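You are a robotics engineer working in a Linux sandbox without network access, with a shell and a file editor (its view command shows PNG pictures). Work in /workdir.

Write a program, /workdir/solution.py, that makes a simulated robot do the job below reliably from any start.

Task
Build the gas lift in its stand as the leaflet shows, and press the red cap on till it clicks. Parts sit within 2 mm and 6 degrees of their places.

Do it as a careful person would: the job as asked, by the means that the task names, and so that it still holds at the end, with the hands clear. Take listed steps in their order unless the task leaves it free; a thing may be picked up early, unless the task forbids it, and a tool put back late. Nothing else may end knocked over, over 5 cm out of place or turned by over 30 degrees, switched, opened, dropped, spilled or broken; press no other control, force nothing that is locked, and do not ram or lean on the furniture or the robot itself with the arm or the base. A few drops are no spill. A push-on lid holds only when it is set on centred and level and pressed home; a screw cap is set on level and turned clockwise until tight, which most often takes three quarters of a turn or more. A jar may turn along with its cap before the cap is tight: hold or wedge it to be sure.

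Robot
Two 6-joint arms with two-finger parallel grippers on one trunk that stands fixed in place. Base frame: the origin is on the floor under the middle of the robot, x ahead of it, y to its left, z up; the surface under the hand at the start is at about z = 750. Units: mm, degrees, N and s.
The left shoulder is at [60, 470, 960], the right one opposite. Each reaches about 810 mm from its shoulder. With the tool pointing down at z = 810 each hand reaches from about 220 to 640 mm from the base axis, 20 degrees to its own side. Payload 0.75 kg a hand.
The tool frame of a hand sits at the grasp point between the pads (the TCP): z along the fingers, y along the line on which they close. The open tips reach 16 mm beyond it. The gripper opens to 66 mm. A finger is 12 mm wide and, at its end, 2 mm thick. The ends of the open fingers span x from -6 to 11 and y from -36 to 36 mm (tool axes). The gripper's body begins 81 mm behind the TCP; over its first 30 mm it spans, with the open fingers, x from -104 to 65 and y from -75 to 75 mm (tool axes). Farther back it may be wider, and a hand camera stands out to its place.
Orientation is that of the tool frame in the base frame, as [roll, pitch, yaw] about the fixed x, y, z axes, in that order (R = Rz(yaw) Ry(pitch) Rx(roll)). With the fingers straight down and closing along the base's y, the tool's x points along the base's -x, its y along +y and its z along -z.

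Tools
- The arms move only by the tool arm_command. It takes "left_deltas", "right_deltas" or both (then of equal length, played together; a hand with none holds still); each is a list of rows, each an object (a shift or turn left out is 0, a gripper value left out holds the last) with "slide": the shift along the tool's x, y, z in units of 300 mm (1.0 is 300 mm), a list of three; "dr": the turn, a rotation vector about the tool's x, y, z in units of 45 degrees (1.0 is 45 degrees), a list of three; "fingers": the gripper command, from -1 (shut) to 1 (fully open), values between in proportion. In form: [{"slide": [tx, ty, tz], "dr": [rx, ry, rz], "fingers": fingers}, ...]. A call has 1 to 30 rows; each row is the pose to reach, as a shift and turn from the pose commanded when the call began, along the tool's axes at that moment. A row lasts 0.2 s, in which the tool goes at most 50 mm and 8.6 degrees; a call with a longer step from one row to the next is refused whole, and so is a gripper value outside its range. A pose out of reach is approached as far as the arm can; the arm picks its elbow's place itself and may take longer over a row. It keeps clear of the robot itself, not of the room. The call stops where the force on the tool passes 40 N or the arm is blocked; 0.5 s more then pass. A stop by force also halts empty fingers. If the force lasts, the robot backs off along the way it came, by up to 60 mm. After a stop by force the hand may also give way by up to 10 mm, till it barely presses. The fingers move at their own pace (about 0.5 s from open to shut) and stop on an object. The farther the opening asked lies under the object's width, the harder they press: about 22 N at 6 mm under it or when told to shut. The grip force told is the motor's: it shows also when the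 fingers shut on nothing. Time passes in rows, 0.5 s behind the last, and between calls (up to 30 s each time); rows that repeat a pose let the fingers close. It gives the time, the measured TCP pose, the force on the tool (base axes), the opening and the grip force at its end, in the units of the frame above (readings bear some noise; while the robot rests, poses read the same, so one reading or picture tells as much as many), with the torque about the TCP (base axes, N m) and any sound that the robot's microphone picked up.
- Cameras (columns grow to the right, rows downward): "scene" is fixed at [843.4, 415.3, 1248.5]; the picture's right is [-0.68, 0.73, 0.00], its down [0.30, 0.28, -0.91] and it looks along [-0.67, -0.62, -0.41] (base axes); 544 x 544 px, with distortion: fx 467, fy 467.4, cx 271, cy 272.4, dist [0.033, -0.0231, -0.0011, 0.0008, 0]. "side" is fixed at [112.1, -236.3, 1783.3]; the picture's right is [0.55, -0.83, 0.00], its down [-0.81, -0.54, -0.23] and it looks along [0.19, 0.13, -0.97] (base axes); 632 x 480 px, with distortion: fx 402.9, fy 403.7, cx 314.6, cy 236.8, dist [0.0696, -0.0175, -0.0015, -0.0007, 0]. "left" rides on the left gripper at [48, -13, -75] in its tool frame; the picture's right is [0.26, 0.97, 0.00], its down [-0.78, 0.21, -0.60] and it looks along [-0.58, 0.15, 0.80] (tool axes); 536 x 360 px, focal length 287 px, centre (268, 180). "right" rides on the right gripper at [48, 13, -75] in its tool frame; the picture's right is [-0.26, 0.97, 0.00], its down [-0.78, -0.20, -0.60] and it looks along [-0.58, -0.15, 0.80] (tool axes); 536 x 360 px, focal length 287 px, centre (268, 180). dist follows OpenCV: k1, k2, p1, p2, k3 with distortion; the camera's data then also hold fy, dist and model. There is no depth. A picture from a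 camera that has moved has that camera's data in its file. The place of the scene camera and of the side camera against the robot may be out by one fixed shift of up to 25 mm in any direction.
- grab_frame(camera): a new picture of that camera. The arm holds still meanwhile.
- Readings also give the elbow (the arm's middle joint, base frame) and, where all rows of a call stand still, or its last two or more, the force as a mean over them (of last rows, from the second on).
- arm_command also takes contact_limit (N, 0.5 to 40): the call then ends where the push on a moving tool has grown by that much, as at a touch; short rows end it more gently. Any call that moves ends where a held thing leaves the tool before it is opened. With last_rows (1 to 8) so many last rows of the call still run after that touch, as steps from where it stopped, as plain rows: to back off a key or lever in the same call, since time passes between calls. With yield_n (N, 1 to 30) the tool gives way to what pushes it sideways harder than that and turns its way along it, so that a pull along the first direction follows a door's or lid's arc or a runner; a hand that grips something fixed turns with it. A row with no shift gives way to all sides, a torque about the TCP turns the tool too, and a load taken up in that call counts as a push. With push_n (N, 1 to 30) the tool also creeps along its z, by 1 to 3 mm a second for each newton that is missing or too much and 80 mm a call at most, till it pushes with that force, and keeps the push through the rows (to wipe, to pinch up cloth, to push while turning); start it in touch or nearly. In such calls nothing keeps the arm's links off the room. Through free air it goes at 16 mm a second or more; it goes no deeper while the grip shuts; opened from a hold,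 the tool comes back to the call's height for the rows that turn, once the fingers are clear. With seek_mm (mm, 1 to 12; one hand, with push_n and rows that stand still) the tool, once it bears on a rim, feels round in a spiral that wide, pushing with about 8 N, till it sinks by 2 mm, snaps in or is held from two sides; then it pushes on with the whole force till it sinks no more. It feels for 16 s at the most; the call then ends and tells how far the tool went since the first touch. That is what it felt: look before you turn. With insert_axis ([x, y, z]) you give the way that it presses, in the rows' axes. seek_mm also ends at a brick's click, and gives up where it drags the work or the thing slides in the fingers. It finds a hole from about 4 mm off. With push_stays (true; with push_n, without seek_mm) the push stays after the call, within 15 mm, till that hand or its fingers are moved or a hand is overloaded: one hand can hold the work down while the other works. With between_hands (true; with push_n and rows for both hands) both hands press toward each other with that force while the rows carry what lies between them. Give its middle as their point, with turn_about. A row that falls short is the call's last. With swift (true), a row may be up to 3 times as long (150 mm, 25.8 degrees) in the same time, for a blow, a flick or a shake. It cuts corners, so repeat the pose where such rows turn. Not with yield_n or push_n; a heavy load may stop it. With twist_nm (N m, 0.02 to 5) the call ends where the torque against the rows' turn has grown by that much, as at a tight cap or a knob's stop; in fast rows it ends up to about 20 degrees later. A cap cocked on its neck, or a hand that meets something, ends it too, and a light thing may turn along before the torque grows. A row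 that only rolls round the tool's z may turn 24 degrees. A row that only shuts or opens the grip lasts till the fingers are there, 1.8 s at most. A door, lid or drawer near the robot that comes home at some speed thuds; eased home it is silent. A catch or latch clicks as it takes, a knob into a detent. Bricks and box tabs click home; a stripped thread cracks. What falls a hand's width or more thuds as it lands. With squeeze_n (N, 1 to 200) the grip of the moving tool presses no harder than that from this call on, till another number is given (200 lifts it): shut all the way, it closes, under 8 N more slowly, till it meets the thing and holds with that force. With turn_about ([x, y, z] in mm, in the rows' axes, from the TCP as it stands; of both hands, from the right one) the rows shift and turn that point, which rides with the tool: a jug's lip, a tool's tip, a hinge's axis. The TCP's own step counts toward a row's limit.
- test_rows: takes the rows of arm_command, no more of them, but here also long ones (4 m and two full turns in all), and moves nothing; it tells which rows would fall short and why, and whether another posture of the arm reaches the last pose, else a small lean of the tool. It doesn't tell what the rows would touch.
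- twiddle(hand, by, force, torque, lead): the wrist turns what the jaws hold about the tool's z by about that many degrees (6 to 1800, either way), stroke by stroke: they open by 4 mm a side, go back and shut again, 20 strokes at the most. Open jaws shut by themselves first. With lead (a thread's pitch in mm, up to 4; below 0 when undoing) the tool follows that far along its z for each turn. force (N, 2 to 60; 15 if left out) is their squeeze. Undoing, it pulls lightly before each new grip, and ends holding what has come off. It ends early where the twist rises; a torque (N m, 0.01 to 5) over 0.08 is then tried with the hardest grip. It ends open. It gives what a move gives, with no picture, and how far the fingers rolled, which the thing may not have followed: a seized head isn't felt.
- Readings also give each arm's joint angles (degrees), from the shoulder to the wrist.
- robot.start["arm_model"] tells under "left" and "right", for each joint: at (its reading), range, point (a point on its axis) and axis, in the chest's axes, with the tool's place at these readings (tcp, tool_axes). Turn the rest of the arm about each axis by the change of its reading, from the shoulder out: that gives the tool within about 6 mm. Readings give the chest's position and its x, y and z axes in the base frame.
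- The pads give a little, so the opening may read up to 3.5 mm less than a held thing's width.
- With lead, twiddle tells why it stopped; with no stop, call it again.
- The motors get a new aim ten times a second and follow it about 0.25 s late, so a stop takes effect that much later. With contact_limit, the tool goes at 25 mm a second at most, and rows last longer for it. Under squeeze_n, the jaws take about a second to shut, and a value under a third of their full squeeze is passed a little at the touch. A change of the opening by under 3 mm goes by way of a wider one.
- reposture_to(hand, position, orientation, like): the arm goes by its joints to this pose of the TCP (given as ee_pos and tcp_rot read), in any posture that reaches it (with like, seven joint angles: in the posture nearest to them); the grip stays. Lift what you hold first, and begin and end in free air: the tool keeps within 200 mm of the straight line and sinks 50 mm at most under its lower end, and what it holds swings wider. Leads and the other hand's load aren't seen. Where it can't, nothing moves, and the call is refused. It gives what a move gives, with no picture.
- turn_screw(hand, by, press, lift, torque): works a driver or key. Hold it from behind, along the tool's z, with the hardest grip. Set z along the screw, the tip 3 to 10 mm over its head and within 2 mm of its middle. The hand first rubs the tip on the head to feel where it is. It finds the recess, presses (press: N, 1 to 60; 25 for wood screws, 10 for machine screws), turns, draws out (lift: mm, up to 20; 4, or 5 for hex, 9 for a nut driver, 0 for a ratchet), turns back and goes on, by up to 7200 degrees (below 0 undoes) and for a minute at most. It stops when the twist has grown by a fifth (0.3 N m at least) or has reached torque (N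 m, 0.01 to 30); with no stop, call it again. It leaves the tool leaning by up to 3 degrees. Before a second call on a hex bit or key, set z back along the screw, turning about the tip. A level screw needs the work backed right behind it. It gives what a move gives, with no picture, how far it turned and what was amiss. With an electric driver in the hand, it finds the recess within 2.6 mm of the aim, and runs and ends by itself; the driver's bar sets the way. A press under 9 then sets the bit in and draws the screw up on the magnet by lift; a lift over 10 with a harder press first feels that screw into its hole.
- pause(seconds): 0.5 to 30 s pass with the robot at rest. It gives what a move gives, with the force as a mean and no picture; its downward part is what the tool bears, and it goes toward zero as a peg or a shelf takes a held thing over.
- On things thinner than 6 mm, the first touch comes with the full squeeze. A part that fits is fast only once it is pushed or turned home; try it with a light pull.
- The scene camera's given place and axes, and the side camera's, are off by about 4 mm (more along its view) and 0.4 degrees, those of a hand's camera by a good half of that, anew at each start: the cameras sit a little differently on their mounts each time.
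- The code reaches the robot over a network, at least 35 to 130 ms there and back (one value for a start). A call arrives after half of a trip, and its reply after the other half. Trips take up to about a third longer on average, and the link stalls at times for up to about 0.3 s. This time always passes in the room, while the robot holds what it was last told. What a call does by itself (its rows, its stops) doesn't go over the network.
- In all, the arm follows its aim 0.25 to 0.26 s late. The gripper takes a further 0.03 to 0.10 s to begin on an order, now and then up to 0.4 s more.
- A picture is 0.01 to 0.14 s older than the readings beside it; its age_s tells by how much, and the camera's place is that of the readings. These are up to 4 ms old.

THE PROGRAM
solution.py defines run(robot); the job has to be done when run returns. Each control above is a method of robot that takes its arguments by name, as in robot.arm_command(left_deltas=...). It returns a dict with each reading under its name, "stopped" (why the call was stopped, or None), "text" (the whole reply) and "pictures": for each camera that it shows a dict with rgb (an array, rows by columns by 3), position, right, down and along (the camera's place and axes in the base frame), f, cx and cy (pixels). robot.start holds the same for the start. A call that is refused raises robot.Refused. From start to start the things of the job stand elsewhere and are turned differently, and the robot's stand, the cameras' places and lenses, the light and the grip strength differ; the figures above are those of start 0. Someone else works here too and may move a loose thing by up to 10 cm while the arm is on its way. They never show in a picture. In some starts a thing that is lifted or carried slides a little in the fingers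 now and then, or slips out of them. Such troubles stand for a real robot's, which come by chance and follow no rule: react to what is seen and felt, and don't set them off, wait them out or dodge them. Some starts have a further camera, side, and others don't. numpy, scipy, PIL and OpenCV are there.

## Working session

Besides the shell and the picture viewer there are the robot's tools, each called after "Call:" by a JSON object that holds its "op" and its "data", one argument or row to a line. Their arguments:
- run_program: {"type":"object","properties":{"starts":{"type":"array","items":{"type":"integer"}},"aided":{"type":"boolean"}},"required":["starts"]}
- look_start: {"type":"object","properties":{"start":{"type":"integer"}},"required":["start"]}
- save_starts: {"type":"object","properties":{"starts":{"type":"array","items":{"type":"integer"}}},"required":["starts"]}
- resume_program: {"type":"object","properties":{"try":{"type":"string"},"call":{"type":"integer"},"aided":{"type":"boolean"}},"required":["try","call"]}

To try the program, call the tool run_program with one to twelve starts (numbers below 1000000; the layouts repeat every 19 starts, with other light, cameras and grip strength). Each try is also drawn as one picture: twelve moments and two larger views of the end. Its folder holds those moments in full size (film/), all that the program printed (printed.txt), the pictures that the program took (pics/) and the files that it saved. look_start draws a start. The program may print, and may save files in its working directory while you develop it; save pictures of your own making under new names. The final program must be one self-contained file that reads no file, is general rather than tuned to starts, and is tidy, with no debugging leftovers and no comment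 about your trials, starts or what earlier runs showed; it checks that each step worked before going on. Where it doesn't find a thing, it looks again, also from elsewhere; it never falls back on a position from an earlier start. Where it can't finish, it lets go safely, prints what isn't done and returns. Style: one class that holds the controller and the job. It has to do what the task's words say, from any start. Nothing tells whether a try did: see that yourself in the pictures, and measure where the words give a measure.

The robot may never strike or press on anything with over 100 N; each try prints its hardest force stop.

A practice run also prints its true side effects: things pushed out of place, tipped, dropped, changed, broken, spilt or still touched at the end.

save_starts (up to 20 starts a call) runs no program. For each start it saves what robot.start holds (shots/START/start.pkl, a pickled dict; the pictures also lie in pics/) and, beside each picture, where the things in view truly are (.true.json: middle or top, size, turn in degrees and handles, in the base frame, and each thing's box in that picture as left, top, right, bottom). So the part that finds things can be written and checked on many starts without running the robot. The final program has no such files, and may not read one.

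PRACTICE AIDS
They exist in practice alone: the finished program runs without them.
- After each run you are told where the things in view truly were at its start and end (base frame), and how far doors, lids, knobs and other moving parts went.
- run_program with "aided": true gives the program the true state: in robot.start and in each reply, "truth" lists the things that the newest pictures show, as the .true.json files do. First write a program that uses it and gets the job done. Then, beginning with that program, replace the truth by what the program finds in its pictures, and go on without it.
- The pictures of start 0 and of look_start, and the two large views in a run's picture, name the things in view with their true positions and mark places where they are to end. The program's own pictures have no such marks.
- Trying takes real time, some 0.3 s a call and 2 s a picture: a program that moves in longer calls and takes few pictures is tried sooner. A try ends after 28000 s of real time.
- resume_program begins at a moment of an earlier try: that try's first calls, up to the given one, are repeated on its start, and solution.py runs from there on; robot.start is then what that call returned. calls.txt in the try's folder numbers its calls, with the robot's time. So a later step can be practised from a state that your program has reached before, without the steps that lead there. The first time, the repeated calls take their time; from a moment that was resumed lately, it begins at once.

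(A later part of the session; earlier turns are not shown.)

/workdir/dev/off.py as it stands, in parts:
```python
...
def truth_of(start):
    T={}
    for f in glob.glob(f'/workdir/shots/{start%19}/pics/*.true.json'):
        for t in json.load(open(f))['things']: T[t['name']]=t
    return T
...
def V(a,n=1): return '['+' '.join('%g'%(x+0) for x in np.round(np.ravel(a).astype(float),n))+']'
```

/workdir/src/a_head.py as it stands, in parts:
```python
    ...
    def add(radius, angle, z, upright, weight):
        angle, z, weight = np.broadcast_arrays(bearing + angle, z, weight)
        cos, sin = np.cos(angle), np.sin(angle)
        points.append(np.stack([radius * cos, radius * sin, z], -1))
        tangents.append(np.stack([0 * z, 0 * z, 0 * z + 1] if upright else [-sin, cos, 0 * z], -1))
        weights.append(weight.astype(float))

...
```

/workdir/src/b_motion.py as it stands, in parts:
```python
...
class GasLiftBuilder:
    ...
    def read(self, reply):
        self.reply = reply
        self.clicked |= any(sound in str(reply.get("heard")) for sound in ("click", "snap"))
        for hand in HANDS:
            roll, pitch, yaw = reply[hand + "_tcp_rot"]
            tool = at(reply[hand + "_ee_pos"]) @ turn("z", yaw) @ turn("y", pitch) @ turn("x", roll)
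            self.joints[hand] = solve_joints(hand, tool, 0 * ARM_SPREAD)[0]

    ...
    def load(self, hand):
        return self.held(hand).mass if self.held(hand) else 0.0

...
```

```bash
cd /workdir && sed -n 295,375p src/a_head.py; sed -n 1,56p src/b_motion.py; cat src/e_plan.py
```

```text
            "dark": (high < 200) & (high - low < 0.25 * high + 12),
            "white": np.minimum(red, green) > 250}


def directed_edges(rgb):
    """For eight directions, thin edges marked 0 to 100 by how far they stand out of the grain."""
    x, y = np.meshgrid(np.arange(-7.0, 8), np.arange(-7.0, 8))
    slopes, ridges = [], []
    for cos, sin in turn("z", np.arange(8) * 22.5)[:, :2, 0]:
        across, along = cos * x + sin * y, cos * y - sin * x
        kernel = across * np.exp(-across ** 2 / 1.8 - along ** 2 / 16)
        slope = norm(cv2.filter2D(rgb, -1, kernel / np.abs(kernel).sum()), axis=2)
        beside = [cv2.warpAffine(slope, np.array([[1, 0, way * cos], [0, 1, way * sin]]), slope.shape[::-1])
                  for way in (-1, 1)]
        slopes.append(slope)
        ridges.append(slope >= np.maximum(*beside))
    slopes = np.array(slopes)
    grain = np.exp(cv2.blur(np.log(slopes.mean(0) + 0.1), (81, 81)))
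    grain = np.minimum(grain, 1.3 * np.median(slopes[:, :120:3, ::3].mean(0)) + 0.1)
    clear = np.clip((slopes / grain - 2) / 2.5, 0, 1) * ridges * (slopes > 0.7 * slopes.max(0))
    return (100 * clear).astype(np.uint8)


def round_outline(part, eye, count):
    """Edge points of a round thing seen from eye (in its frame), with tangents and weights."""
    flat = np.maximum(np.hypot(eye[..., 0], eye[..., 1]), 1e-3)[..., None]
    bearing, height = np.arctan2(eye[..., 1], eye[..., 0])[..., None], eye[..., 2:]
    points, tangents, weights = [], [], []

    def add(radius, angle, z, upright, weight):
        angle, z, weight = np.broadcast_arrays(bearing + angle, z, weight)
        cos, sin = np.cos(angle), np.sin(angle)
        points.append(np.stack([radius * cos, radius * sin, z], -1))
        tangents.append(np.stack([0 * z, 0 * z, 0 * z + 1] if upright else [-sin, cos, 0 * z], -1))
        weights.append(weight.astype(float))

    around = (np.arange(count) + 0.5) * 2 * np.pi / count
    for index, (radius, bottom, top) in enumerate(part.steps):
        front = flat * np.cos(around) > radius
        if index == 0:
            add(radius, around, bottom, False, front | (height < bottom))
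            add(radius - part.bevel, around, top, False, front | (height > top))
        else:
            add(radius, around[::2], bottom, False, front[..., ::2] & (height > bottom))
        marks = int(count * (top - bottom) / (6.3 * part.radius))
        levels = bottom + (np.arange(marks) + 0.5) * (top - bottom) / max(marks, 1)
        for side in (-1, 1):
            add(radius, side * np.arccos(np.minimum(radius / flat, 1)), levels, True,
                (flat > radius) * np.minimum(1.5 * flat / np.hypot(flat, height - levels), 1))
    for radius, z, facing in part.bores:
        add(radius, around[::2], z, False, facing * (height - z) > 0.2 * flat)
    return np.concatenate(points, -2), np.concatenate(tangents, -2), np.concatenate(weights, -1)


def plate_outline(half, with_boss):
    """Points round a plate's top face, their tangents and their side (1 to 4; 0 on the boss)."""
    rows = []
    for quarter in range(4):
        outward, along = turn("z", 90 * quarter)[:3, :2].T
        reach, length = half[quarter % 2], half[1 - quarter % 2]
        rows += [(*(reach * outward + mark * along), *along, quarter + 1)
                 for mark in np.arange(4 - length, length - 3, 4.0)]
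    for radius, angle in zip(*grid((BOSS_RADIUS, BOSS_BORE) * with_boss, np.arange(0, 360, 12))):
        outward, along = turn("z", angle)[:3, :2].T
        rows.append((*(radius * outward + (0, 0, BOSS_HEIGHT)), *along, 0))
    rows = np.array(rows)
    return rows[:, :3], rows[:, 3:6], rows[:, 6]


def finger_outline(opening):
    """Silhouette points of the open fingers in the tool frame, with tangents."""
    points, tangents = [], []
    for side in (-1, 1):
        corner = finger_corners(FINGER[:2], opening, side)
        for start, end, count in ((4, 0, 24), (0, 2, 6), (3, 7, 24)):
            along = corner[end] - corner[start]
            points.append(corner[start] + np.linspace(0.15, 0.85, count)[:, None] * along)
            tangents.append(np.tile(side * along / norm(along), (count, 1)))
    return np.concatenate(points), np.concatenate(tangents)



class Trouble(Exception):
    """A step that didn't work."""


class GasLiftBuilder:
    """The controller and the job."""

    def __init__(self, robot):
        self.robot = robot
        self.random = np.random.default_rng(0)
        self.covariance = np.diag(np.concatenate([ARM_SPREAD, ARM_SPREAD, [30, 30, 8] * 2]) ** 2)
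        self.state = np.zeros(len(self.covariance))
        self.found, self.mounted, self.adrift = set(), set(), set(HANDS)
        self.views = []
        # A part's pose is kept relative to its carrier: a hand, a landmark or the table.
        self.parts = [SimpleNamespace(name=name, kind=kind, seat=seat, carrier=None, local=None, last_place=None,
                                      origin=None, fitted=False, attempts=0, doubts=0, misfits=0, swaps=0,
                                      **SHAPES[kind])
                      for name, kind, seat in LEAFLET]
        for part in self.parts:
            part.radius, part.height = part.steps[0][0], part.steps[0][1] + part.steps[-1][2]
            part.opening = 2 * part.radius + FINGER_ROOM
        self.bench, self.seat_front, self.clicked = None, SEAT_FRONT[0] - 6, False
        self.reply, self.joints = None, {}
        self.read(robot.start)
        self.command, self.wanted, self.faded_at = (dict(self.joints) for _ in range(3))
        self.lean, self.trim = ({hand: np.zeros(6) for hand in HANDS} for _ in range(2))

    # ---------------------------------------------------------------- readings and motion

    def read(self, reply):
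        self.reply = reply
        self.clicked |= any(sound in str(reply.get("heard")) for sound in ("click", "snap"))
        for hand in HANDS:
            roll, pitch, yaw = reply[hand + "_tcp_rot"]
            tool = at(reply[hand + "_ee_pos"]) @ turn("z", yaw) @ turn("y", pitch) @ turn("x", roll)
            self.joints[hand] = solve_joints(hand, tool, 0 * ARM_SPREAD)[0]

    def opening(self, hand):
        return self.reply[hand + "_gripper_width"]

    def bearing(self, hand):
        """The upward force on a hand."""
        return self.reply.get(hand + "_mean force", self.reply[hand + "_force"])[2]

    def held(self, hand):
        return next((part for part in self.parts if part.carrier == hand), None)

    def load(self, hand):
        return self.held(hand).mass if self.held(hand) else 0.0

    def tool(self, hand):
        """Where the tool truly is."""
        return true_frames(hand, self.joints[hand], self.errors(hand), self.load(hand))[3]

    # ---------------------------------------------------------------- choosing hand and grasp

    @staticmethod
    def seat_of(part):
        """A part's berth on the stand; entry is how far above it the part first meets boss or rod."""
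        top = BOSS_HEIGHT if part.kind == "cylinder" else ROD_TIP
        return SimpleNamespace(carrier="stand", local=shift(z=part.seat), entry=top - part.seat,
                               drop=part.drop, final=True)

    @staticmethod
    def headroom(part):
        """How far the fingers rise from their hold on a part to be clear of it."""
        height, depth = part.hold
        return max(part.height - height + depth + 25, 50)

    @staticmethod
    def lies_flat(part):
        """Whether a thin part lies right on the table or a plate, with no room for the tips below it."""
        return (part.height < 10 and part.carrier not in HANDS
                and part.local[2, 3] < (TABLE if part.carrier == "table" else 0) + 3)

    @staticmethod
    def way_out(tools):
        """The steepest direction in which open fingers can leave what is between them."""
        closing = tools[..., :3, 1]
        way = (0, 0, 1) - closing[..., 2:] * closing
        return way / np.maximum(norm(way, axis=-1, keepdims=True), 0.1)

    def awkwardness(self, hand, part, tools, rise, opening=None):
        """A cost for each pose of the tool at a part and up to rise above it; inf if it can't be."""
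        lifts = np.array([0, 0.3, 1])[:, None, None] * rise * self.way_out(tools)
        joints, valid = self.reach(hand, at(lifts) @ tools)
        held = part.carrier in HANDS  # the grasp is given by now, so more has to be put up with
        usable = np.flatnonzero(valid.all(0) & (tools[:, 2, 2] < 0.1 * held - 0.48) & (np.abs(tools[:, 2, 1]) < 0.65))
        joints, opening = joints[:, usable], opening or part.opening
        floor = ["table", "post", "stub", *LANDMARKS]
        below = self.clearance(hand, joints[0], [s for s in self.solids() if s.name in floor], opening)
        around = self.clearance(hand, joints, self.solids(without=[part.name, *floor]), opening).min(0)
        strain = np.maximum(COMFORT - np.minimum(joints - JOINT_MIN, JOINT_MAX - joints), 0) / COMFORT
        cost = (2 * (strain ** 2).sum(-1).max(0) + 3 * np.maximum(1 - around / 25, 0) ** 2
                + (np.abs(joints[0, :, 5]) / 300) ** 2 + 4 * tools[usable, 2, 1] ** 2
                + ((180 - tilt_of(tools[usable])) / 40) ** 2)
        costs = np.full(len(tools), np.inf)
        costs[usable] = np.where((below > 1 - 5 * held) & (around > 2.5), cost + np.maximum(1 - below, 0), np.inf)
        return costs

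    def rest_places(self, part, tilt, margin):
        """Berths in which a part can be set down at that tilt: free pegs, and spots with a clear margin."""
        disc = part.height < 10
        pegs = [SimpleNamespace(carrier="board", local=pose, entry=8, drop=0, final=False)
                for pose in self.holders(part) if disc and not tilt]
        others = self.solids(without=[part.name, "table", "board"])
        size = max(part.radius, part.height / 2 * bool(tilt)) + 10 * disc
        nearest = self.bench[0, 3] - TABLE_EDGE + size
        x, y, heading = np.random.default_rng(0).uniform((nearest, -250, 0), (520, 250, 360), (900, 3)).T
        spots = np.column_stack([x, y, np.full(len(x), PLATE + 3)])
        on_board = carried(inv(self.landmark("board")), spots)[:, :2]
        level = np.abs((np.abs(on_board) - LANDMARKS["board"][1]).max(1)) > size + 5
        good = np.flatnonzero(level & (distance_to(others, spots) > size + margin))[:40]
        return pegs + [SimpleNamespace(carrier="table", local=pose, entry=0, drop=4 * disc, final=False)
                       for pose in self.resting(part, x[good], y[good], heading[good], tilt)]

    def plan(self, part, to_seat=True, margin=8):
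        """The best hand and grasp for a part, and its next berth: its seat, or a rest on the way."""
        pitches, spins = np.arange(-150, 151, 10), turn("z", np.arange(0, 360, 7.5))
        height, depth = (part.height / 2,) * 2 if self.lies_flat(part) else part.hold
        height = np.interp(np.abs(pitches), (50, 80, 100, 130), (height, *[part.height / 2] * 2, part.height - height))
        grasps = spins @ (shift(z=height) @ turn("y", 180 + pitches) @ at((0, 0, depth) - FINGERTIP))[:, None]

        def costs_at(pose, rise, every):
            tools = pose @ grasps[:, ::every].reshape(-1, 4, 4)
            return np.reshape([self.awkwardness(hand, part, tools, rise) for hand in HANDS], (2, len(pitches), -1))

        if part.carrier in HANDS:
            held = np.abs(pitches - np.degrees(np.arctan2(part.local[0, 2], -part.local[2, 2]))).argmin()
            grasps[held] = spins @ inv(part.local)
            here = np.full((2, len(pitches), 1), np.inf)
            here[HANDS.index(part.carrier), held] = 0
        else:
            here = costs_at(shift(z=2.3 * self.lies_flat(part)) @ self.pose_of(part), self.headroom(part), 1)
        berth = self.seat_of(part)
        rise = max(berth.entry + 25 - berth.drop, self.headroom(part) - 15)
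        stand = costs_at(shift(z=berth.drop) @ self.pose_of(berth), rise, 2).min(2)
        least, ideal, most = part.pitch
        stand += np.where((pitches < least) | (pitches > most), np.inf, ((pitches - ideal) / 22) ** 2)
        best = here + np.where(to_seat, stand[..., None], np.inf)
        anyhow = np.where(np.abs(pitches) <= 40, 0, np.inf)
        for tilt, extra, onward in ((0, 4, stand), (45 if part.height < 10 else 90, 20, anyhow)):
            for rest in self.rest_places(part, tilt, margin):
                if best.min() < extra + rest.drop + 1:
                    break
                there = costs_at(shift(z=rest.drop) @ self.pose_of(rest), self.headroom(part), 3).min(2)
                again = there + np.where((np.abs(pitches) > 5) & (rest.drop > 0), np.inf, 0)
                cost = there + min((again + onward).min(), 20) + extra + rest.drop
                if (here + cost[..., None]).min() < best.min():
                    best, berth = here + cost[..., None], rest
                if rest.entry:  # a peg is also a way on from the table
                    onward = np.minimum(onward, cost)
        if np.isinf(best.min()):
            raise Trouble(f"neither hand can deal with the {part.name}")
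        hand, *grasp = np.unravel_index(best.argmin(), best.shape)
        return HANDS[hand], grasps[tuple(grasp)], berth
```

```bash
cd /workdir && cat src/f_job.py
```

```text
    # ---------------------------------------------------------------- the job

    def survey(self):
        """Look over the table with the empty hands, and find whatever isn't known."""
        hands = [hand for hand in HANDS if not self.held(hand)]
        self.views = []
        for hand in hands:
            self.park(hand)
            for x, y in ((300, 320), (450, 250), (290, 150), (440, 60), (330, -40), (400, -130)):
                self.look_at(hand, (x, y * SIDE[hand], TABLE), 370)
            if hand not in self.mounted:
                self.calibrate_mount([view for view in self.views if view.hand == hand])
        overview = list(self.views)
        lost = [name for name in LANDMARKS
                if sum((name in view.anchors) - (name in view.doubts) for view in overview) < (name not in self.found)]
        if lost:
            self.find_landmarks(lost)
            for hand, name in itertools.product(hands[::-1], lost * 2):
                self.look_at(hand, self.landmark(name)[:3, 3], 320)
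            for view in overview:
                self.calibrate(view)
            for name in lost:
                if sum(name in view.anchors for view in self.views) < 3:
                    self.found.discard(name)
                    raise Trouble(f"the {name} can't be made out")
        if self.bench is None:
            self.bench = at(self.landmark("board")[:3, 3])
        self.find_parts()

    def find_parts(self):
        """Look for the missing parts in the latest views: in their holders, and then all over."""
        views = list(self.views)
        for part in self.parts:
            for pose in (self.landmark("board") @ holder for holder in self.holders(part)):
                if not part.carrier and self.likeness(part, views, pose) > 0.23 + 0.1 * part.misfits:
                    self.note(part, pose)
        decoys = {part.name: [] for part in self.parts}
        for within in (200, 200, 600, 600):
            missing = sorted((part for part in self.parts if not part.carrier), key=lambda part: -part.height)
            for part in missing:
                area = (self.bench[:3, 3], within + 130) if part.last_place is None else (part.last_place, within)
                self.search(part, views, *area, decoys[part.name])
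            for part in missing:
                if part.carrier and (tilt_of(part.local) > 3 or part.kind not in ("tube", "buffer")):
                    decoys[part.name].append(self.middle_of(part))
                    self.look_closer(part)

    def find_landmarks(self, names):
        """Find the board or the stand anew in the latest views, and fit the arms' models to them."""
        self.found -= set(names)
        for name in names:
            self.loosen(name, 30)
            self.state[STATE[name]] = self.spot_landmark(name, self.views)
        self.found |= set(names)
        prior = self.covariance
        for reach in (60 if self.bench is None else 25, 12):
            self.covariance = prior
            for view in self.views:
                self.place_view(view)
            self.update_filter(self.sightings(self.views, names), reach)

    def make_room(self, part):
        """Where no grasp fits: look closer and open less wide, then move the tube or the part itself."""
        tube, middle, lies = self.parts[5], self.middle_of(part), abs(tilt_of(part.local) - 90) < 20
        if part.opening > 2 * part.radius + TIGHT_ROOM:
            part.opening, part.hold = 2 * part.radius + TIGHT_ROOM, (part.hold[0], min(part.hold[1], 5))
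            behind = middle[0] + part.radius + (0 if lies else 18) - self.bench[0, 3]
            self.seat_front = np.clip(max(behind, self.seat_front), *SEAT_FRONT)
            self.look_closer(part)
        elif part is not tube and not tube.fitted and norm((self.middle_of(tube) - middle)[:2]) < 95:
            self.pick(tube, *self.plan(tube, False, 75)[:2])
            self.put_down(tube, False, 75)
        elif lies:
            self.roll_clear(part)
        else:
            self.look_closer(part)

    def pick(self, part, hand, grasp):
        """Close the fingers on a part, guided by close views, and take it up."""
        way = self.way_out(self.pose_of(part) @ grasp)
        self.park(HANDS[hand == "left"])
        self.travel(hand, self.reach(hand, at(self.headroom(part) * way) @ self.pose_of(part) @ grasp)[0], part.opening)
        hover = 15 if 10 < part.height < 30 else 6  # no fingertip may brush a part that is easily tipped
        for height, tolerance in ((30, 2.5), (hover, 1.3)):
            self.confirm(part, self.look(hand))
            if not self.settle(hand, at(height * way) @ self.pose_of(part) @ grasp, tolerance):
                self.lose(part)
                raise Trouble(f"something is in the way at the {part.name}")
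        if self.sink(hand, self.pose_of(part) @ grasp, hover, -8 if self.lies_flat(part) else 0) is not None:
            self.ease(hand)
        self.stay(hand, 0, 6, squeeze_n=part.squeeze)
        self.loosen(part.carrier, 2)
        if not self.grips(hand, part):
            self.stay(hand, part.opening)
            self.lose(part)
            part.misfits += 1
            raise Trouble(f"the fingers didn't get hold of the {part.name}")
        self.lift(part, hand)

    def grips(self, hand, part):
        """Whether the fingers are as far apart as the part is wide."""
        return abs(self.opening(hand) + 1.3 - 2 * part.radius) < min(1.7 + 0.5 * part.misfits, 3.5)

    def lift(self, part, hand):
        """Raise a gripped part clear of its place; put it back if the fingers lose their hold on its body."""
        middle, height = self.middle_of(part), 50 + part.height * (tilt_of(part.local) > 45)
        part.origin = SimpleNamespace(pose=self.pose_of(part), tool=self.aim(hand), above=self.wanted[hand], setbacks=0)
        self.note(part, part.origin.pose, hand)
        part.local[1, 3] = 0
        for _ in range(2):
            self.withdraw(hand, height - (self.middle_of(part) - middle)[2])
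            part.origin.above = self.wanted[hand]
            if not self.grips(hand, part):
                self.put_back(part)
                raise Trouble(f"the {part.name} slid through the fingers")
            self.check_grip(part)
            if (self.middle_of(part) - middle)[2] > height - 18:
                break

    def put_back(self, part):
        """Return a part that sits badly in the fingers to where it was taken up."""
        hand, origin = part.carrier, part.origin
        if np.any(self.wanted[hand] != origin.above):
            self.travel(hand, origin.above)
        self.steer(hand, at(-6 * self.way_out(origin.tool)) @ self.aim(hand), 3)
        self.sink(hand, origin.tool, norm((self.aim(hand) - origin.tool)[:3, 3]), 0)
        self.let_go(part, origin.pose, 0)

    def bring(self, part, berth):
        """Carry a held part over a berth; gives its turn about the berth's axis."""
        hand, spins = part.carrier, turn("z", np.arange(0, 360, 5))
        height = berth.entry + 25
        tools = self.pose_of(berth) @ spins @ inv(part.local)
        joints = self.reach(hand, shift(z=height) @ tools)[0]
        costs = self.awkwardness(hand, part, shift(z=berth.drop + 3) @ tools, height - berth.drop - 12)
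        costs += norm(joints - self.joints[hand], axis=1) / 500
        if np.isinf(costs.min()):
            raise Trouble(f"the {part.name} sits too crooked in the fingers")
        self.park(HANDS[hand == "left"])
        self.travel(hand, joints[costs.argmin()])
        return spins[costs.argmin()]

    def lower(self, part, berth):
        """Lower a held part into a berth, feeling for the way in wherever it is held up."""
        hand, spin = part.carrier, self.bring(part, berth)
        height = berth.entry + 8
        for attempt, offset in enumerate(((0, 0), *FEELING)):
            if berth.carrier in self.check_grip(part).doubts and attempt < 2 and part.doubts < 2:
                part.doubts += 1
                self.found.discard(berth.carrier)
                raise Trouble(f"the {berth.carrier} isn't where it was")
            tool = self.pose_of(berth) @ spin @ inv(part.local)
            tool = at(turn("z", np.degrees(np.arctan2(tool[1, 0], tool[0, 0])))[:3, :2] @ offset) @ tool
            if not self.settle(hand, shift(z=height) @ tool, 1.1 if attempt and berth.entry else 3):
                height += 8
            elif attempt:
                held_up = self.sink(hand, tool, height, berth.drop or -12)
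                self.loosen(berth.carrier, 1)
                if held_up is None and not berth.drop:
                    self.found.discard(berth.carrier)
                    raise Trouble(f"there is nothing under the {part.name}")
                if self.is_home(part, berth, held_up, attempt):
                    return
                height = berth.entry + 8 if held_up is None or berth.entry < 20 else held_up + 8
            else:
                continue
            self.steer(hand, shift(z=height + 3) @ tool)
        raise Trouble(f"the {part.name} won't go on")

    def is_home(self, part, berth, held_up, attempt):
        """Whether a lowered part has gone all the way, rather than stopped or tipped in the fingers."""
        leeway = 10 if not berth.entry else 4.5 if berth.final else 1.4 + 0.15 * attempt
        if held_up is not None and held_up > berth.drop + leeway:
            return False
        if not berth.entry or part.height > 100:
            return True
        before = part.local
        self.check_grip(part)
        change = inv(before) @ part.local
        return tilt_of(change) < 12 and change[2, 3] < 0.4 * (berth.entry - berth.drop)

    def let_go(self, part, pose, entry):
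        """Open as wide as there is room for, so that nothing clings to a finger, and draw away."""
        hand = part.carrier
        self.ease(hand)
        openings = np.linspace(part.opening, OPEN, 4)
        room = np.array([self.clearance(hand, self.joints[hand], self.solids(), width) for width in openings])
        self.note(part, pose)
        for opening in (openings[0], openings[room > min(room[0] - 1, 4)].max()):
            self.stay(hand, opening)
        self.withdraw(hand, max(entry + 25, self.headroom(part)))

    def put_down(self, part, to_seat=True, margin=8):
        """Leave a held part in its next berth, and give that berth."""
        berth = self.plan(part, to_seat, margin)[2]
        self.lower(part, berth)
        self.let_go(part, self.pose_of(berth), berth.entry)
        return berth

    def is_seated(self, part):
        """See from two sides whether a part sits on the stand where it belongs."""
        berth = self.seat_of(part)
        point = self.pose_of(berth)[:3, 3] + (0, 0, 0.7 * part.height)
        hand = self.hand_for(point)
        views = [self.look_at(hand, point, 135 + 0.7 * part.height, (x, SIDE[hand], 0.5)) for x in (-1.5, 0.5)]
        views, seat = [view for view in views if view], self.pose_of(berth)
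        if not views:
            raise Trouble("the stand can't be looked at")
        pose = self.fit_outline(part, views, seat, (1, 1, 2, 1, 1, 1))
        if self.likeness(part, views, pose) < 0.3 or norm((pose - seat)[:3, 3]) > 5:
            return False
        # The discs of the bearing have one outline: the stack's height and the balls tell them apart.
        high = pose[2, 3] > seat[2, 3] - 1.4
        balls = any(self.ripple(part, view, pose) > 0.022 for view in views)
        return {"cage": high or balls, "washer": high and not balls}.get(part.kind, True)

    def check_seat(self, part):
        """Count a part as fitted if it is seen on its seat, and else as lost."""
        self.note(part, self.pose_of(self.seat_of(part)))
        part.fitted = self.is_seated(part)
        if not part.fitted:
            part.carrier = None
            raise Trouble(f"the {part.name} isn't on its seat")

    def advance(self, part):
        """Take a part one stage on: to its seat, or to a rest on the way there."""
        if len(self.found) < 2 or not all(other.carrier for other in self.parts if other is part or other.height > 100):
            self.survey()
        for other in self.parts:
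            if other is not part and other.carrier in HANDS:
                self.put_down(other, to_seat=False)
        if not part.carrier:
            return self.check_seat(part)
        if part.carrier in HANDS:
            self.check_grip(part)
            part.origin.setbacks += 1
            if part.origin.setbacks > 1:
                return self.put_back(part)
        else:
            try:
                hand, grasp, _ = self.plan(part)
            except Trouble:
                self.make_room(part)
                raise
            self.pick(part, hand, grasp)
        self.clicked = False
        if self.put_down(part).final:
            self.check_seat(part)

    def touch(self, part, point):
        """Set shut fingertips down on a point of a part (in its frame); gives the hand."""
        def spot(height):
            return shift(z=height) @ at((self.pose_of(part) @ at(point))[:3, 3])

        pitch, spin = grid(np.arange(-40, 41, 10), np.arange(0, 360, 10))
        holds = turn("z", spin) @ turn("y", 180 + pitch) @ shift(np.clip(0.3 * pitch, -4, 4)) @ at(-FINGERTIP)
        costs = np.array([self.awkwardness(hand, part, spot(0) @ holds, 45, 24) for hand in HANDS])
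        if np.isinf(costs.min()):
            raise Trouble(f"neither hand gets at the {part.name}")
        hand, hold = HANDS[costs.min(1).argmin()], holds[costs.min(0).argmin()]
        self.park(HANDS[hand == "left"])
        self.travel(hand, self.reach(hand, spot(40) @ hold)[0], 24)
        for height, opening, tolerance in ((12, 24, 3), (8, 0, 1.1)):
            self.confirm(part, self.look(hand))
            self.stay(hand, opening)
            if not self.settle(hand, spot(height) @ hold, tolerance) and opening:
                raise Trouble(f"something is in the way at the {part.name}")
        if self.sink(hand, spot(0) @ hold, 8, -12) is None:
            self.lose(part)
            raise Trouble(f"the fingers missed the {part.name}")
        return hand

    def roll_clear(self, part):
        """Roll a lying part under the fingertips, toward the side that has more room."""
        pose, angle = self.pose_of(part), np.radians(np.arange(-35, 36, 10))[:, None]
        middle, ways = self.middle_of(part), np.cross(pose[:3, 2], [(0, 0, 1), (0, 0, -1)])
        way = ways[distance_to(self.solids(without=[part.name, "table"]), middle + 30 * ways).argmax()]
        tips = middle + part.radius * ((angle - angle[0] + np.sin(angle)) * way + np.cos(angle) * (0, 0, 1))
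        hand = self.touch(part, carried(inv(pose), tips)[0])
        self.ease(hand)
        self.follow(hand, self.reach(hand, at(tips - tips[0]) @ self.aim(hand))[0].repeat(2, 0), push=5)
        self.lose(part)
        self.ease(hand)
        self.steer(hand, shift(z=8) @ self.aim(hand), 1.5)

    def press_cap(self, cap):
        """Press on the cap, harder and harder till it clicks."""
        hand = self.touch(cap, (0, 0, cap.height + 4))
        start = self.tool(hand)
        for push in range(4, 48, 4):
            if self.clicked or self.follow(hand, [self.wanted[hand]], push=push):
                break
            if norm((self.tool(hand) - start)[:3, 3]) > 9:
                raise Trouble("the fingers slid off the cap")
        if not self.clicked:
            raise Trouble("the cap didn't click")
        self.withdraw(hand, 60)
        self.check_seat(cap)

    def stand_back(self):
        for hand in HANDS:
            with contextlib.suppress(Trouble, self.robot.Refused):
                self.withdraw(hand, max(TABLE + 240 - self.tool(hand)[2, 3], 0))

    def leave(self):
        """Set down whatever is held, and take both hands away."""
        for hand in HANDS:
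            with contextlib.suppress(Trouble, self.robot.Refused):
                if self.held(hand):
                    self.put_down(self.held(hand), to_seat=False)
            with contextlib.suppress(Trouble, self.robot.Refused):
                if self.held(hand):
                    self.sink(hand, self.aim(hand), 0, TABLE - self.aim(hand)[2, 3])
                    self.let_go(self.held(hand), self.pose_of(self.held(hand)), 0)
        for hand in HANDS:
            with contextlib.suppress(Trouble, self.robot.Refused):
                self.park(hand)

    def undone(self):
        """The parts that aren't on the stand yet, or the cap while it hasn't clicked."""
        return [part for part in self.parts if not part.fitted or part.kind == "cap" and not self.clicked]

    def build(self):
        """Fit the parts in the leaflet's order, beginning a step anew where it goes wrong."""
        self.stand_back()
        while self.undone() and self.undone()[0].attempts < ATTEMPTS:
            part = self.undone()[0]
            part.attempts += 1
            try:
                (self.press_cap if part.fitted and part.carrier else self.advance)(part)
            except (Trouble, self.robot.Refused) as trouble:
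                print(f"Trouble: {trouble}.")
                self.stand_back()
        self.leave()
        for part in self.undone():
            print(f"Not done: the {part.name} {'has not clicked' if part.fitted else 'is not fitted'}.")
        if not self.undone():
            print("The gas lift is built and its cap has clicked.")


def run(robot):
    GasLiftBuilder(robot).build()
```

```bash
cd /workdir && cat dev/spy.py dev/e14.py dev/off.py dev/t10.py dev/sum.sh; ls runs | tail -12; ls runs/030_start205 | head -20
```

```text
TN={'tube':'outer tube','cap':'retaining cap','buffer':'rubber buffer','cylinder':'gas cylinder','washer':'bearing washer','cage':'ball cage'}
def V(a,n=1): return '['+' '.join('%g'%(x+0) for x in np.round(np.ravel(a).astype(float),n))+']'
def tru(g,p):
    if p.carrier is None: return 'none'
    pose=g.pose_of(p); c=(pose@shift(z=p.height/2+(1 if p.kind in('cylinder','cap') else 0)))[:3,3]
    ts=[t for t in g.robot.fresh if t['name']==TN[p.kind]]; st=g.robot.truth.get('gas lift stand')
    s='m%s/%.0f'%(V(c-g.landmark('stand')[:3,3]),tilt_of(pose))
    if ts and st:
        t=min(ts,key=lambda t:norm(t['centre']-c)); s+=' t%s/%s'%(V(np.array(t['centre'])-[*st['centre'][:2],762]),t['tilt'])
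    return s
def gstr(G): return V(G[:3,3])+V(np.degrees([np.arctan2(G[0,2],-G[2,2]),np.arcsin(G[1,2])]))
def spy(name,after):
    if not hasattr(GasLiftBuilder,name): return
    old=getattr(GasLiftBuilder,name)
    def new(g,*a,**k):
        try: r=old(g,*a,**k)
        except Trouble as e:
            if not hasattr(e,'told'): P('#%d p%d %s TROUBLE %s'%(len(g.robot.log)-1,g.robot.npic-1,name,e),V(g.likes[-2:],2)); e.told=1
            raise
        t=after(g,r,*a,**k)
        if t: P('#%d p%d %s'%(len(g.robot.log)-1,g.robot.npic-1,t))
        return r
    setattr(GasLiftBuilder,name,new)
def keep(g,p,v,tag,back=1):
    g.robot.marks.append((g.robot.npic-back,tag,p.kind,inv(v.camera)@(v.tool@p.local if p.carrier in HANDS else g.pose_of(p)))); return ''
def an(v): return ''.join(a[0] for a in v.anchors)+''.join('?'+a[0] for a in v.doubts)
GasLiftBuilder.likes=[]; GasLiftBuilder.forces=[]
spy('likeness',lambda g,r,*a:g.likes.append(r))
GasLiftBuilder.fits=[]; GasLiftBuilder.rips=[]; spy('fit_outline',lambda g,r,*a:g.fits.append(r)); spy('ripple',lambda g,r,*a:g.rips.append(100*r))
spy('bearing',lambda g,r,*a:g.forces.append(r))
def pitch_of(G): G=inv(G); return np.degrees(np.arctan2(G[0,2],-G[2,2]))
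spy('plan',lambda g,r,p,*a,**k:('' if r[2].final else 'rest %s/%.0f'%(V(g.pose_of(r[2])[:3,3],0),tilt_of(r[2].local))) if p.carrier in HANDS else '=== %s %s pitch %.0f %s q%s'%(p.name,r[0],pitch_of(r[1]),'' if r[2].final else 'relay',V(g.reach(r[0],g.pose_of(p)@r[1])[0],0)))
spy('confirm',lambda g,r,p,v:'confirm %.2f %s %s %s'%(g.likes[-1],tru(g,p),an(v),'rip %.1f'%(100*g.ripple(p,v,g.pose_of(p))) if p.height<10 else '')+keep(g,p,v,'c'))
spy('check_grip',lambda g,v,p,*a:'cg %s w%.1f %s %s %s'%(V(g.likes[-2:],2),g.opening(p.carrier),gstr(p.local),tru(g,p),an(v))+keep(g,p,v,'g'))
spy('search',lambda g,r,p,*a,**k:'search %s %s %s'%(p.kind,p.carrier and V((g.pose_of(p)@shift(z=p.height/2))[:3,3],0)+'/%.0f'%tilt_of(p.local),V(g.likes[-3:],2)))
spy('sink',lambda g,r,h,t,a,b,*_:'sink %.0f..%.0f -> %s F%s lag%s'%(a,b,r and round(r,1),V(g.forces[-6:]),V((g.tool(h)-g.aim(h))[:3,3])))
spy('is_seated',lambda g,r,p:'seated %s %.2f d%s rip%s %s'%(r,g.likes[-1],V((g.fits[-1]-g.pose_of(g.seat_of(p)))[:3,3]),V(g.rips[-2:]) if p.height<10 else '',tru(g,p))+keep(g,p,g.views[-2],'s',2)+keep(g,p,g.views[-1],'s'))
for n in('advance','stand_back','pick','lower','survey','travel','let_go','press_cap','roll_clear'): spy(n,lambda *a,**k:'')
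def status(g,h,tag):
    P('#%d'%(len(g.robot.log)-1),tag,'lag',V((g.tool(h)-g.aim(h))[:3,3]),'F',V(g.reply[h+'_force'],0),'w',g.opening(h),[l for l in g.reply['text'].split('\n') if not l.startswith(('left_','right_','chest','time_s')) and 'joints allow' not in l])
import copy
_look=GasLiftBuilder.look
def look(g,hand):
    s={k:copy.deepcopy(v) for k,v in vars(g).items() if k in('state','parts','found','mounted','joints','faded_at','bench','command','wanted','lean','trim')}; s['covariance']=g.covariance.copy(); s['reply']=strip(g.reply)
    with open('snaps.pkl','ab') as f: pickle.dump(s,f)
    return _look(g,hand)
GasLiftBuilder.look=look
MAXT=[9]
def go(g):
    old=g.stand_back; n=[0]; pick=g.pick
    def sb():
        n[0]+=1
        if n[0]>MAXT[0]: raise SystemError('too many troubles')
        old()
    def pk(p,*a): g.robot.busy=None; pick(p,*a); g.robot.busy=TN[p.kind]
    g.stand_back=sb; g.pick=pk; g.build(); P('END',[p.name for p in g.undone()],'cpu %.0f'%time.process_time())
def main(rec):
    g=GasLiftBuilder(rec); go(g)
"""offline: rebuild the builder's state from a run's log (views only)"""
import sys,glob,pickle,time,json,os,re
from PIL import Image
_src=''.join(open(f).read() for f in sorted(glob.glob('/workdir/src/*.py')))
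for a in [a for a in sys.argv[1:] if '=>' in a]:
    o,n=a.split('=>'); assert o in _src,o; _src=_src.replace(o,n); sys.argv.remove(a)
exec(compile(_src,'/workdir/solution.py','exec'))
np.set_printoptions(suppress=True,precision=2,linewidth=200,legacy='1.25')
def pics(run):
    """yield (call index, hand, picture, last reply, truth)"""
    log=pickle.load(open(run+'/log.pkl','rb')); files=[f for f in sorted(glob.glob(run+'/pics/*.png'),key=lambda f:int(os.path.basename(f).split('_')[0])) if '/000_' not in f]
    k=0; last=log[0][2]
    for i,(name,kw,r) in enumerate(log):
        if isinstance(r,str): continue
        if name=='grab_frame':
            h=kw['camera']; p=dict(r['pictures'][h]); p['rgb']=np.array(Image.open(files[k]).convert('RGB')); p['file']=files[k]; k+=1
            yield i,h,p,last,r.get('truth')
        elif 'left_ee_pos' in r: last=r
def truth_of(start):
    T={}
    for f in glob.glob(f'/workdir/shots/{start%19}/pics/*.true.json'):
        for t in json.load(open(f))['things']: T[t['name']]=t
    return T
def surveyed(run,n=20):
    log=pickle.load(open(run+'/log.pkl','rb'))
    g=GasLiftBuilder(SimpleNamespace(start=log[0][2])); g.rest=pics(run)
    for k,(i,h,p,r,t) in enumerate(g.rest):
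        g.read(r); g.robot.grab_frame=lambda camera:{'pictures':{h:p}}; g.look(h).file=p['file']
        if k==11:
            for h in HANDS: g.calibrate_mount([v for v in g.views if v.hand==h])
            for name in LANDMARKS: g.find_landmark(name,g.views)
            prior=g.covariance
            for reach in (60,12):
                g.covariance=prior
                for v in g.views: g.place_view(v)
                g.update_filter(g.sightings(g.views,LANDMARKS),reach); g.parts[0].pose=g.landmark('board')@shift(*SOCKET)
        if k==n-1: break
    return g
def draw(g,part,view,pose,size=160,half=None):
    local=inv(view.camera)@pose; pts,tan,w=round_outline(part,inv(local)[:3,3],40); px=g.pixels(view,carried(local,pts))
    c=(px.max(0)+px.min(0))/2; half=half or (px.max(0)-px.min(0)).max()*0.65+4; s=size/2/half
    M=np.array([[s,0,size/2-s*c[0]],[0,s,size/2-s*c[1]]]); im=cv2.warpAffine(view.rgb,M,(size,size),flags=cv2.INTER_CUBIC)
    if part.kind=='tube': im=255*(np.clip(im,0,255)/255)**0.55
    im=np.clip(im,0,255).astype(np.uint8)[...,::-1].copy()
    for p in px[w>0]: cv2.circle(im,tuple(np.round(M@[*p,1]).astype(int).tolist()),0 if size<200 else 1,(0,255,0),-1)
    return im
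def sheet(ims,cols,out):
    while len(ims)%cols: ims.append(0*ims[0])
    cv2.imwrite(out,np.vstack([np.hstack(ims[i:i+cols]) for i in range(0,len(ims),cols)]))
def marks(g,v):
    im=np.clip(v.rgb,0,255).astype(np.uint8)[...,::-1].copy()
    for name in LANDMARKS:
        L=inv(v.camera)@g.landmark(name); pts=plate_outline(LANDMARKS[name][1])[0][::2]
        for p in g.pixels(v,carried(L,pts)): cv2.circle(im,tuple(p.round().astype(int).tolist()),1,(0,255,0) if v.anchors else (0,0,255),-1)
    return im

def files_of(run): return [f for f in sorted(glob.glob(run+'/pics/*.png'),key=lambda f:int(os.path.basename(f).split('_')[0])) if '/000_' not in f]
def picture(f):
    j=json.load(open(f[:-4]+'.json')); return f.split('_')[-1][:-4],dict(rgb=np.clip(np.array(Image.open(f).convert('RGB'))*float(os.environ.get('GAIN',1)),0,255).astype('u1'),f=j['f'],cx=j['cx'],cy=j['cy'])
def snaps(run,want=None):
    """yield (pic index, builder as it was before the look, hand, truth)"""
    f=open(run+'/snaps.pkl','rb')
    T=[r.get('truth') for n,kw,r in pickle.load(open(run+'/log.pkl','rb')) if n=='grab_frame'] if os.path.exists(run+'/log.pkl') else [None]*999
    for k,file in enumerate(files_of(run)):
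        s=pickle.load(f)
        if want is None or k in want:
            h,p=picture(file)
            g=GasLiftBuilder(SimpleNamespace(start=s['reply'],grab_frame=lambda camera,p=p,h=h:{'pictures':{h:p}}))
            for new,old in zip(g.parts,s.pop('parts')): new.carrier,new.local,new.fitted=old.carrier,old.local,old.fitted
            vars(g).update(s); yield k,g,h,T[k]
        if want is not None and k>=max(want): return
def player(run,first):
    """a builder whose look_at replays the run's pictures from this one on"""
    it=snaps(run,range(first,999)); k,g,h,t=next(it); g0=SimpleNamespace(**vars(g)); it=itertools.chain([(k,g0,h,t)],it)
    def look_at(*a):
        g.k,o,h,g.truth=next(it); g.robot=o.robot; g.read(o.reply); return g.look(h)
    g.look_at=look_at; g.park=lambda h:None
    return g
def V(a,n=1): return '['+' '.join('%g'%(x+0) for x in np.round(np.ravel(a).astype(float),n))+']'
exec(open('/workdir/dev/off.py').read())
# run:firstpic:n:part:x:y  search, then plan (also in tight mode)
for a in sys.argv[1:]:
  run,first,n,i,x,y=a.split(':')
  g=player('runs/'+run,int(first)); p=g.parts[int(i)]; p.carrier=None
  vs=[g.look_at() for _ in range(int(n))]; t=time.time(); L=[]; old=g.likeness
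  g.likeness=lambda p,v,pose:(L.append((old(p,v,pose),pose)),L[-1][0])[1]
  g.search(p,vs,np.array([float(x),float(y),770]),200 if int(n)>3 else max(20,0.7*p.height)); print(a,'%.0fs'%(time.time()-t),[ '%.2f %s/%.0f'%(l,V((q@shift(z=p.height/2))[:3,3],0),tilt_of(q)) for l,q in L],V(g.bench[:3,3]))
  g.look_closer=lambda p:None
  for k in range(2*("PLAN" in os.environ)):
    if not p.carrier: break
    try: h,G,b=g.plan(p); T=g.pose_of(p)@G; print(' plan',h,V(T[:3,3]),'z',V(T[:3,2],2),'y',V(T[:3,1],2),b.final,V(g.pose_of(b)[:3,3]),tilt_of(b.local)); break
    except Trouble as e:
      print(' ',e)
      if not k: g.make_room(p)
for r in "$@"; do echo "## $r"; grep -hE "${G:-TROUBLE|MOVED|HEARD|STOP|^END|Error|False}" $r/out.txt | cut -c1-${W:-130} | head -${H:-25}; done
029_start183
029_start184
029_start185
029_start186
030_start198
030_start199
030_start200
030_start201
030_start202
030_start203
030_start204
030_start205
calls.txt
film
film.png
log.pkl
marks.pkl
out.txt
pics
printed.txt
snaps.pkl
solution.py
```

```bash
cd /workdir && sed -n 286,297p src/a_head.py; f=$(ls runs/030_start205/out.txt runs/030_start205/*/out.txt 2>/dev/null | head -1); echo $f; grep -n -i "search\|find\|closer\|Trouble" $f | head -30 | cut -c1-200
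```

```text
    warmth = (green - blue) / np.maximum(red - blue, 1)
    vivid = (red > 40) & (blue < 0.6 * red) & (green < 0.7 * red)
    burnt_out = (red > 245) & (blue < 0.85 * red)
    reddish = (red > 25) & (blue < 0.85 * red) & (warmth < 0.42) & (warmth > -0.25)
    surely_red = reddish & (vivid & (warmth < 0.17) | burnt_out & (warmth < 0.26) & (blue > 130))
    return {"blue": (blue > np.minimum(1.2 * red + 8, red + 25)) & (green > red + 5),
            "wood": (red > 1.12 * blue + 12) & (red > 70) & (warmth > 0.45) & (warmth < 1.2) & ~vivid,
            "red": reddish & (cv2.blur(surely_red - 0.25 * reddish, (25, 25)) > 0),
            "orange": (vivid & (warmth < 0.55) | burnt_out) & (warmth > 0.17),
            "dark": (high < 200) & (high - low < 0.25 * high + 12),
            "white": np.minimum(red, green) > 250}

runs/030_start205/out.txt
2:#49 p19 search tube [458 227 776]/89 [0.61 0.5 0.52]
3:#49 p19 search cap [364 -281 759]/0 [0.46 0.3 0.47]
4:#49 p19 search buffer [334 109 758]/0 [0.69 0.31 0.69]
5:#55 p22 search tube [457 265 776]/89 [0.69 0.16 0.38]
6:#63 p25 search cap [364 -281 759]/0 [0.75 0.52 0.79]
22:#115 p35 travel TROUBLE the rubber buffer slipped out of the fingers [0.72 0.72]
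23:#143 p47 search buffer None [0 0 0]
24:#143 p47 search buffer None [0 0 0]
25:#143 p47 search buffer None [0 -0.02 -0.05]
26:#143 p47 search buffer None [0 -0.02 0]
40:#187 p58 pick TROUBLE something is in the way at the ball cage [0.59 0.59]
55:#255 p80 pick TROUBLE something is in the way at the upper washer [0.65 0.65]
58:#284 p92 travel TROUBLE the right arm was stopped on its way: stopped in row 16 (right hand): the force on the tool passed its limit at 40 N (the readings are from after the stop); the commanded po
61:#296 p96 search washer [301 -185 773]/51 [0.21 0.35 0.61]
62:#296 p96 confirm TROUBLE the upper washer doesn't lie as it seemed to [0.35 0.61]
83:#364 p110 plan TROUBLE neither hand can deal with the outer tube [0.66 0.64]
84:#373 p113 search tube None [0.64 0.11 0.22]
85:#401 p125 search tube [437 -309 777]/89 [0.22 0.11 0.48]
86:#409 p128 search tube [436 -308 776]/90 [0.48 0.07 0.56]
92:#419 p130 pick TROUBLE the outer tube slipped out of the fingers [0.67 0.67]
95:#448 p142 search tube [423 -310 776]/89 [0.67 0.05 0.44]
96:#455 p145 search tube [423 -309 776]/90 [0.44 0.09 0.53]
116:#548 p158 confirm TROUBLE the red cap isn't where it was [0.05 0.05]
117:#576 p170 search cap None [0.13 0.15 0.14]
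118:#576 p170 search cap None [0.13 0.15 0.14]
119:#576 p170 search cap [586 -391 762]/89 [0.45 0.53 0.52]
120:#584 p173 search cap [586 -392 762]/87 [0.2 0.63 0.62]
121:#584 p173 plan TROUBLE neither hand can deal with the red cap [0.63 0.62]
122:#590 p176 search cap [586 -392 762]/85 [0.34 0.66 0.66]
123:#592 p176 plan TROUBLE neither hand can deal with the red cap [0.66 0.66]
```

```bash
cd /workdir && cat dev/mos.py dev/crop.py; python dev/mos.py 0.9 3 030_start205:20,21,22,1,2,3
```

```text
"""mos.py SCALE COLS RUN:k,k,k ..."""
import sys,glob,os,cv2,numpy as np
s,cols=float(sys.argv[1]),int(sys.argv[2]); ims=[]
for a in sys.argv[3:]:
    run,ks=a.split(':'); files=[f for f in sorted(glob.glob('/workdir/runs/'+run+'/pics/*.png'),key=lambda f:int(os.path.basename(f).split('_')[0])) if '/000_' not in f]
    for k in ks.split(','):
        im=cv2.resize(cv2.imread(files[int(k)])[:300],None,fx=s,fy=s,interpolation=cv2.INTER_AREA); cv2.putText(im,k+files[int(k)].split('_')[-1][0],(3,14),0,0.5,(0,255,255),1); ims.append(im)
while len(ims)%cols: ims.append(0*ims[0])
cv2.imwrite('/workdir/my/a.png',np.vstack([np.hstack(ims[i:i+cols]) for i in range(0,len(ims),cols)]))
"""crop.py RUN:k,k ... : crops round the fingertips (or the whole picture with f)"""
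import sys,glob,os,cv2,numpy as np
ims=[]
for a in sys.argv[1:]:
    run,ks=a.split(':'); files=[f for f in sorted(glob.glob('/workdir/runs/'+run+'/pics/*.png'),key=lambda f:int(os.path.basename(f).split('_')[0])) if '/000_' not in f]
    for k in ks.split(','):
        im=cv2.resize(cv2.imread(files[int(k)])[60:260,168:368],None,fx=1.4,fy=1.4,interpolation=cv2.INTER_CUBIC); cv2.putText(im,k+files[int(k)].split('_')[-1][0],(3,14),0,0.5,(0,255,255),1); ims.append(im)
cols=min(len(ims),5)
while len(ims)%cols: ims.append(0*ims[0])
cv2.imwrite('/workdir/my/a.png',np.vstack([np.hstack(ims[i:i+cols]) for i in range(0,len(ims),cols)]))
```

View /workdir/my/a.png

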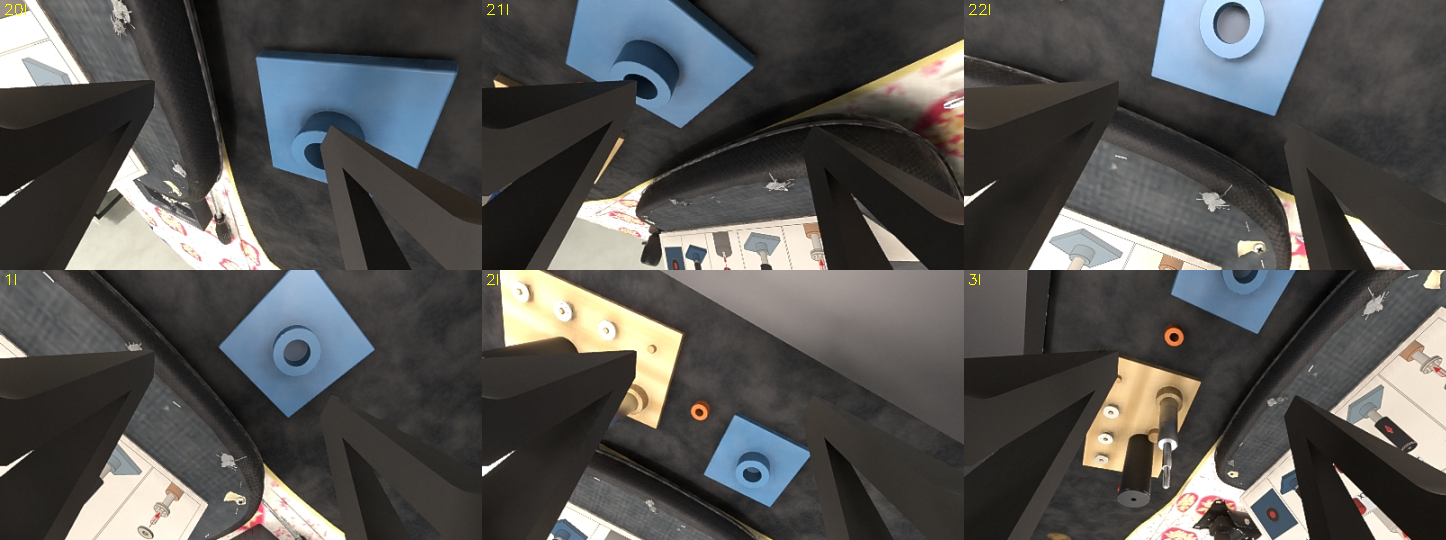

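```bash
cd /workdir && cat > dev/t13.py <<'E'
exec(open('/workdir/dev/off.py').read())
for s in range(19):
    T=truth_of(s); 
    if s==0: print(list(T))
    seat=[t for n,t in T.items() if 'seat' in n][0]; b=[t for n,t in T.items() if 'board' in n][0]; st=T['gas lift stand']
    print(s,'seat',V(seat['centre'],0),seat.get('size'),seat.get('turn'),'seat-board',V(np.array(seat['centre'])-b['centre'],0)[:-1],'bturn',b.get('turn'),'stand-board',V(np.array(st['centre'])-b['centre'],0))
R={'outer tube':25,'retaining cap':11,'rubber buffer':13,'gas cylinder':14,'bearing washer':13,'ball cage':13}
rows=set()
for run in sorted(glob.glob('runs/0*')):
    if not os.path.exists(run+'/log.pkl'): continue
    try: s=int(run.split('start')[1].split('_')[0]); log=pickle.load(open(run+'/log.pkl','rb'))
    except Exception: continue
    seat=[t for n,t in truth_of(s).items() if 'seat' in n][0]
    for n,kw,r in log:
        if n=='grab_frame' and not isinstance(r,str):
            for t in r.get('truth') or []:
                if t['name'] in R and t['centre'][2]<830:
                    d=np.array(t['centre'])-seat['centre']
                    if d[0]+R[t['name']]>-275: rows.add((run[5:],t['name'],int(d[0]+R[t['name']]),int(d[1]),int(t['centre'][2]),int(t['tilt'])))
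last=None
for r in sorted(rows):
    if (r[0],r[1],r[2]//3)!=last: print(r)
    last=(r[0],r[1],r[2]//3)
E
python dev/t13.py
```

```text
['gas lift stand', 'gas cylinder', 'rubber buffer', 'bearing washer', 'ball cage', 'outer tube', 'retaining cap', 'tension knob', 'rocking housing', 'gas lift column', 'gas lift leaflet', 'height lever', 'tilt mechanism', 'screw', 'gas lift parts board']Traceback (most recent call last):
  File "/workdir/dev/t13.py", line 5, in <module>
    seat=[t for n,t in T.items() if 'seat' in n][0]; b=[t for n,t in T.items() if 'board' in n][0]; st=T['gas lift stand']
         ~~~~~~~~~~~~~~~~~~~~~~~~~~~~~~~~~~~~~~~^^^
IndexError: list index out of range
```

```bash
cd /workdir && python - <<'E'
exec(open('/workdir/dev/off.py').read())
names={}
for s in range(19):
    for n,t in truth_of(s).items(): names.setdefault(n,[]).append(s)
print({n:len(v) for n,v in names.items()})
print(truth_of(198)['gas lift leaflet'])
E
sed -i "s/seat=\[t for n,t in T.items() if 'seat' in n\]\[0\]/seat=dict(centre=np.array(T['gas lift leaflet']['centre'])+(58,42,0))/; s/seat=\[t for n,t in truth_of(s).items() if 'seat' in n\]\[0\]/seat=dict(centre=np.array(truth_of(s)['gas lift leaflet']['centre'])+(58,42,0))/; s/if s==0: print(list(T))/pass/; s/,seat.get('size'),seat.get('turn')//" dev/t13.py; python dev/t13.py
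```

```text
{'gas lift stand': 19, 'gas cylinder': 19, 'rubber buffer': 19, 'bearing washer': 19, 'ball cage': 19, 'outer tube': 19, 'retaining cap': 19, 'tension knob': 8, 'rocking housing': 4, 'gas lift column': 3, 'gas lift leaflet': 14, 'height lever': 1, 'tilt mechanism': 2, 'screw': 15, 'gas lift parts board': 19, 'flat screwdriver': 8, 'chair seat': 4}
{'name': 'gas lift leaflet', 'centre': [770.0, -10.0, 963.0], 'size': [420.0, 193.0, 265.0], 'yaw': -90.0, 'tilt': 0, 'foot_top_z': [830.0, 1095.0], 'box': [33, 266, 258, 360]}
0 seat [678 82 963] seat-board [387 220 197 bturn None stand-board [32 309 5]
1 seat [778 82 963] seat-board [378 222 197 bturn None stand-board [31 313 5]
2 seat [728 182 963] seat-board [391 194 197 bturn None stand-board [-39 259 5]Traceback (most recent call last):
  File "/workdir/dev/t13.py", line 5, in <module>
    seat=dict(centre=np.array(T['gas lift leaflet']['centre'])+(58,42,0)); b=[t for n,t in T.items() if 'board' in n][0]; st=T['gas lift stand']
                              ~^^^^^^^^^^^^^^^^^^^^
KeyError: 'gas lift leaflet'
```

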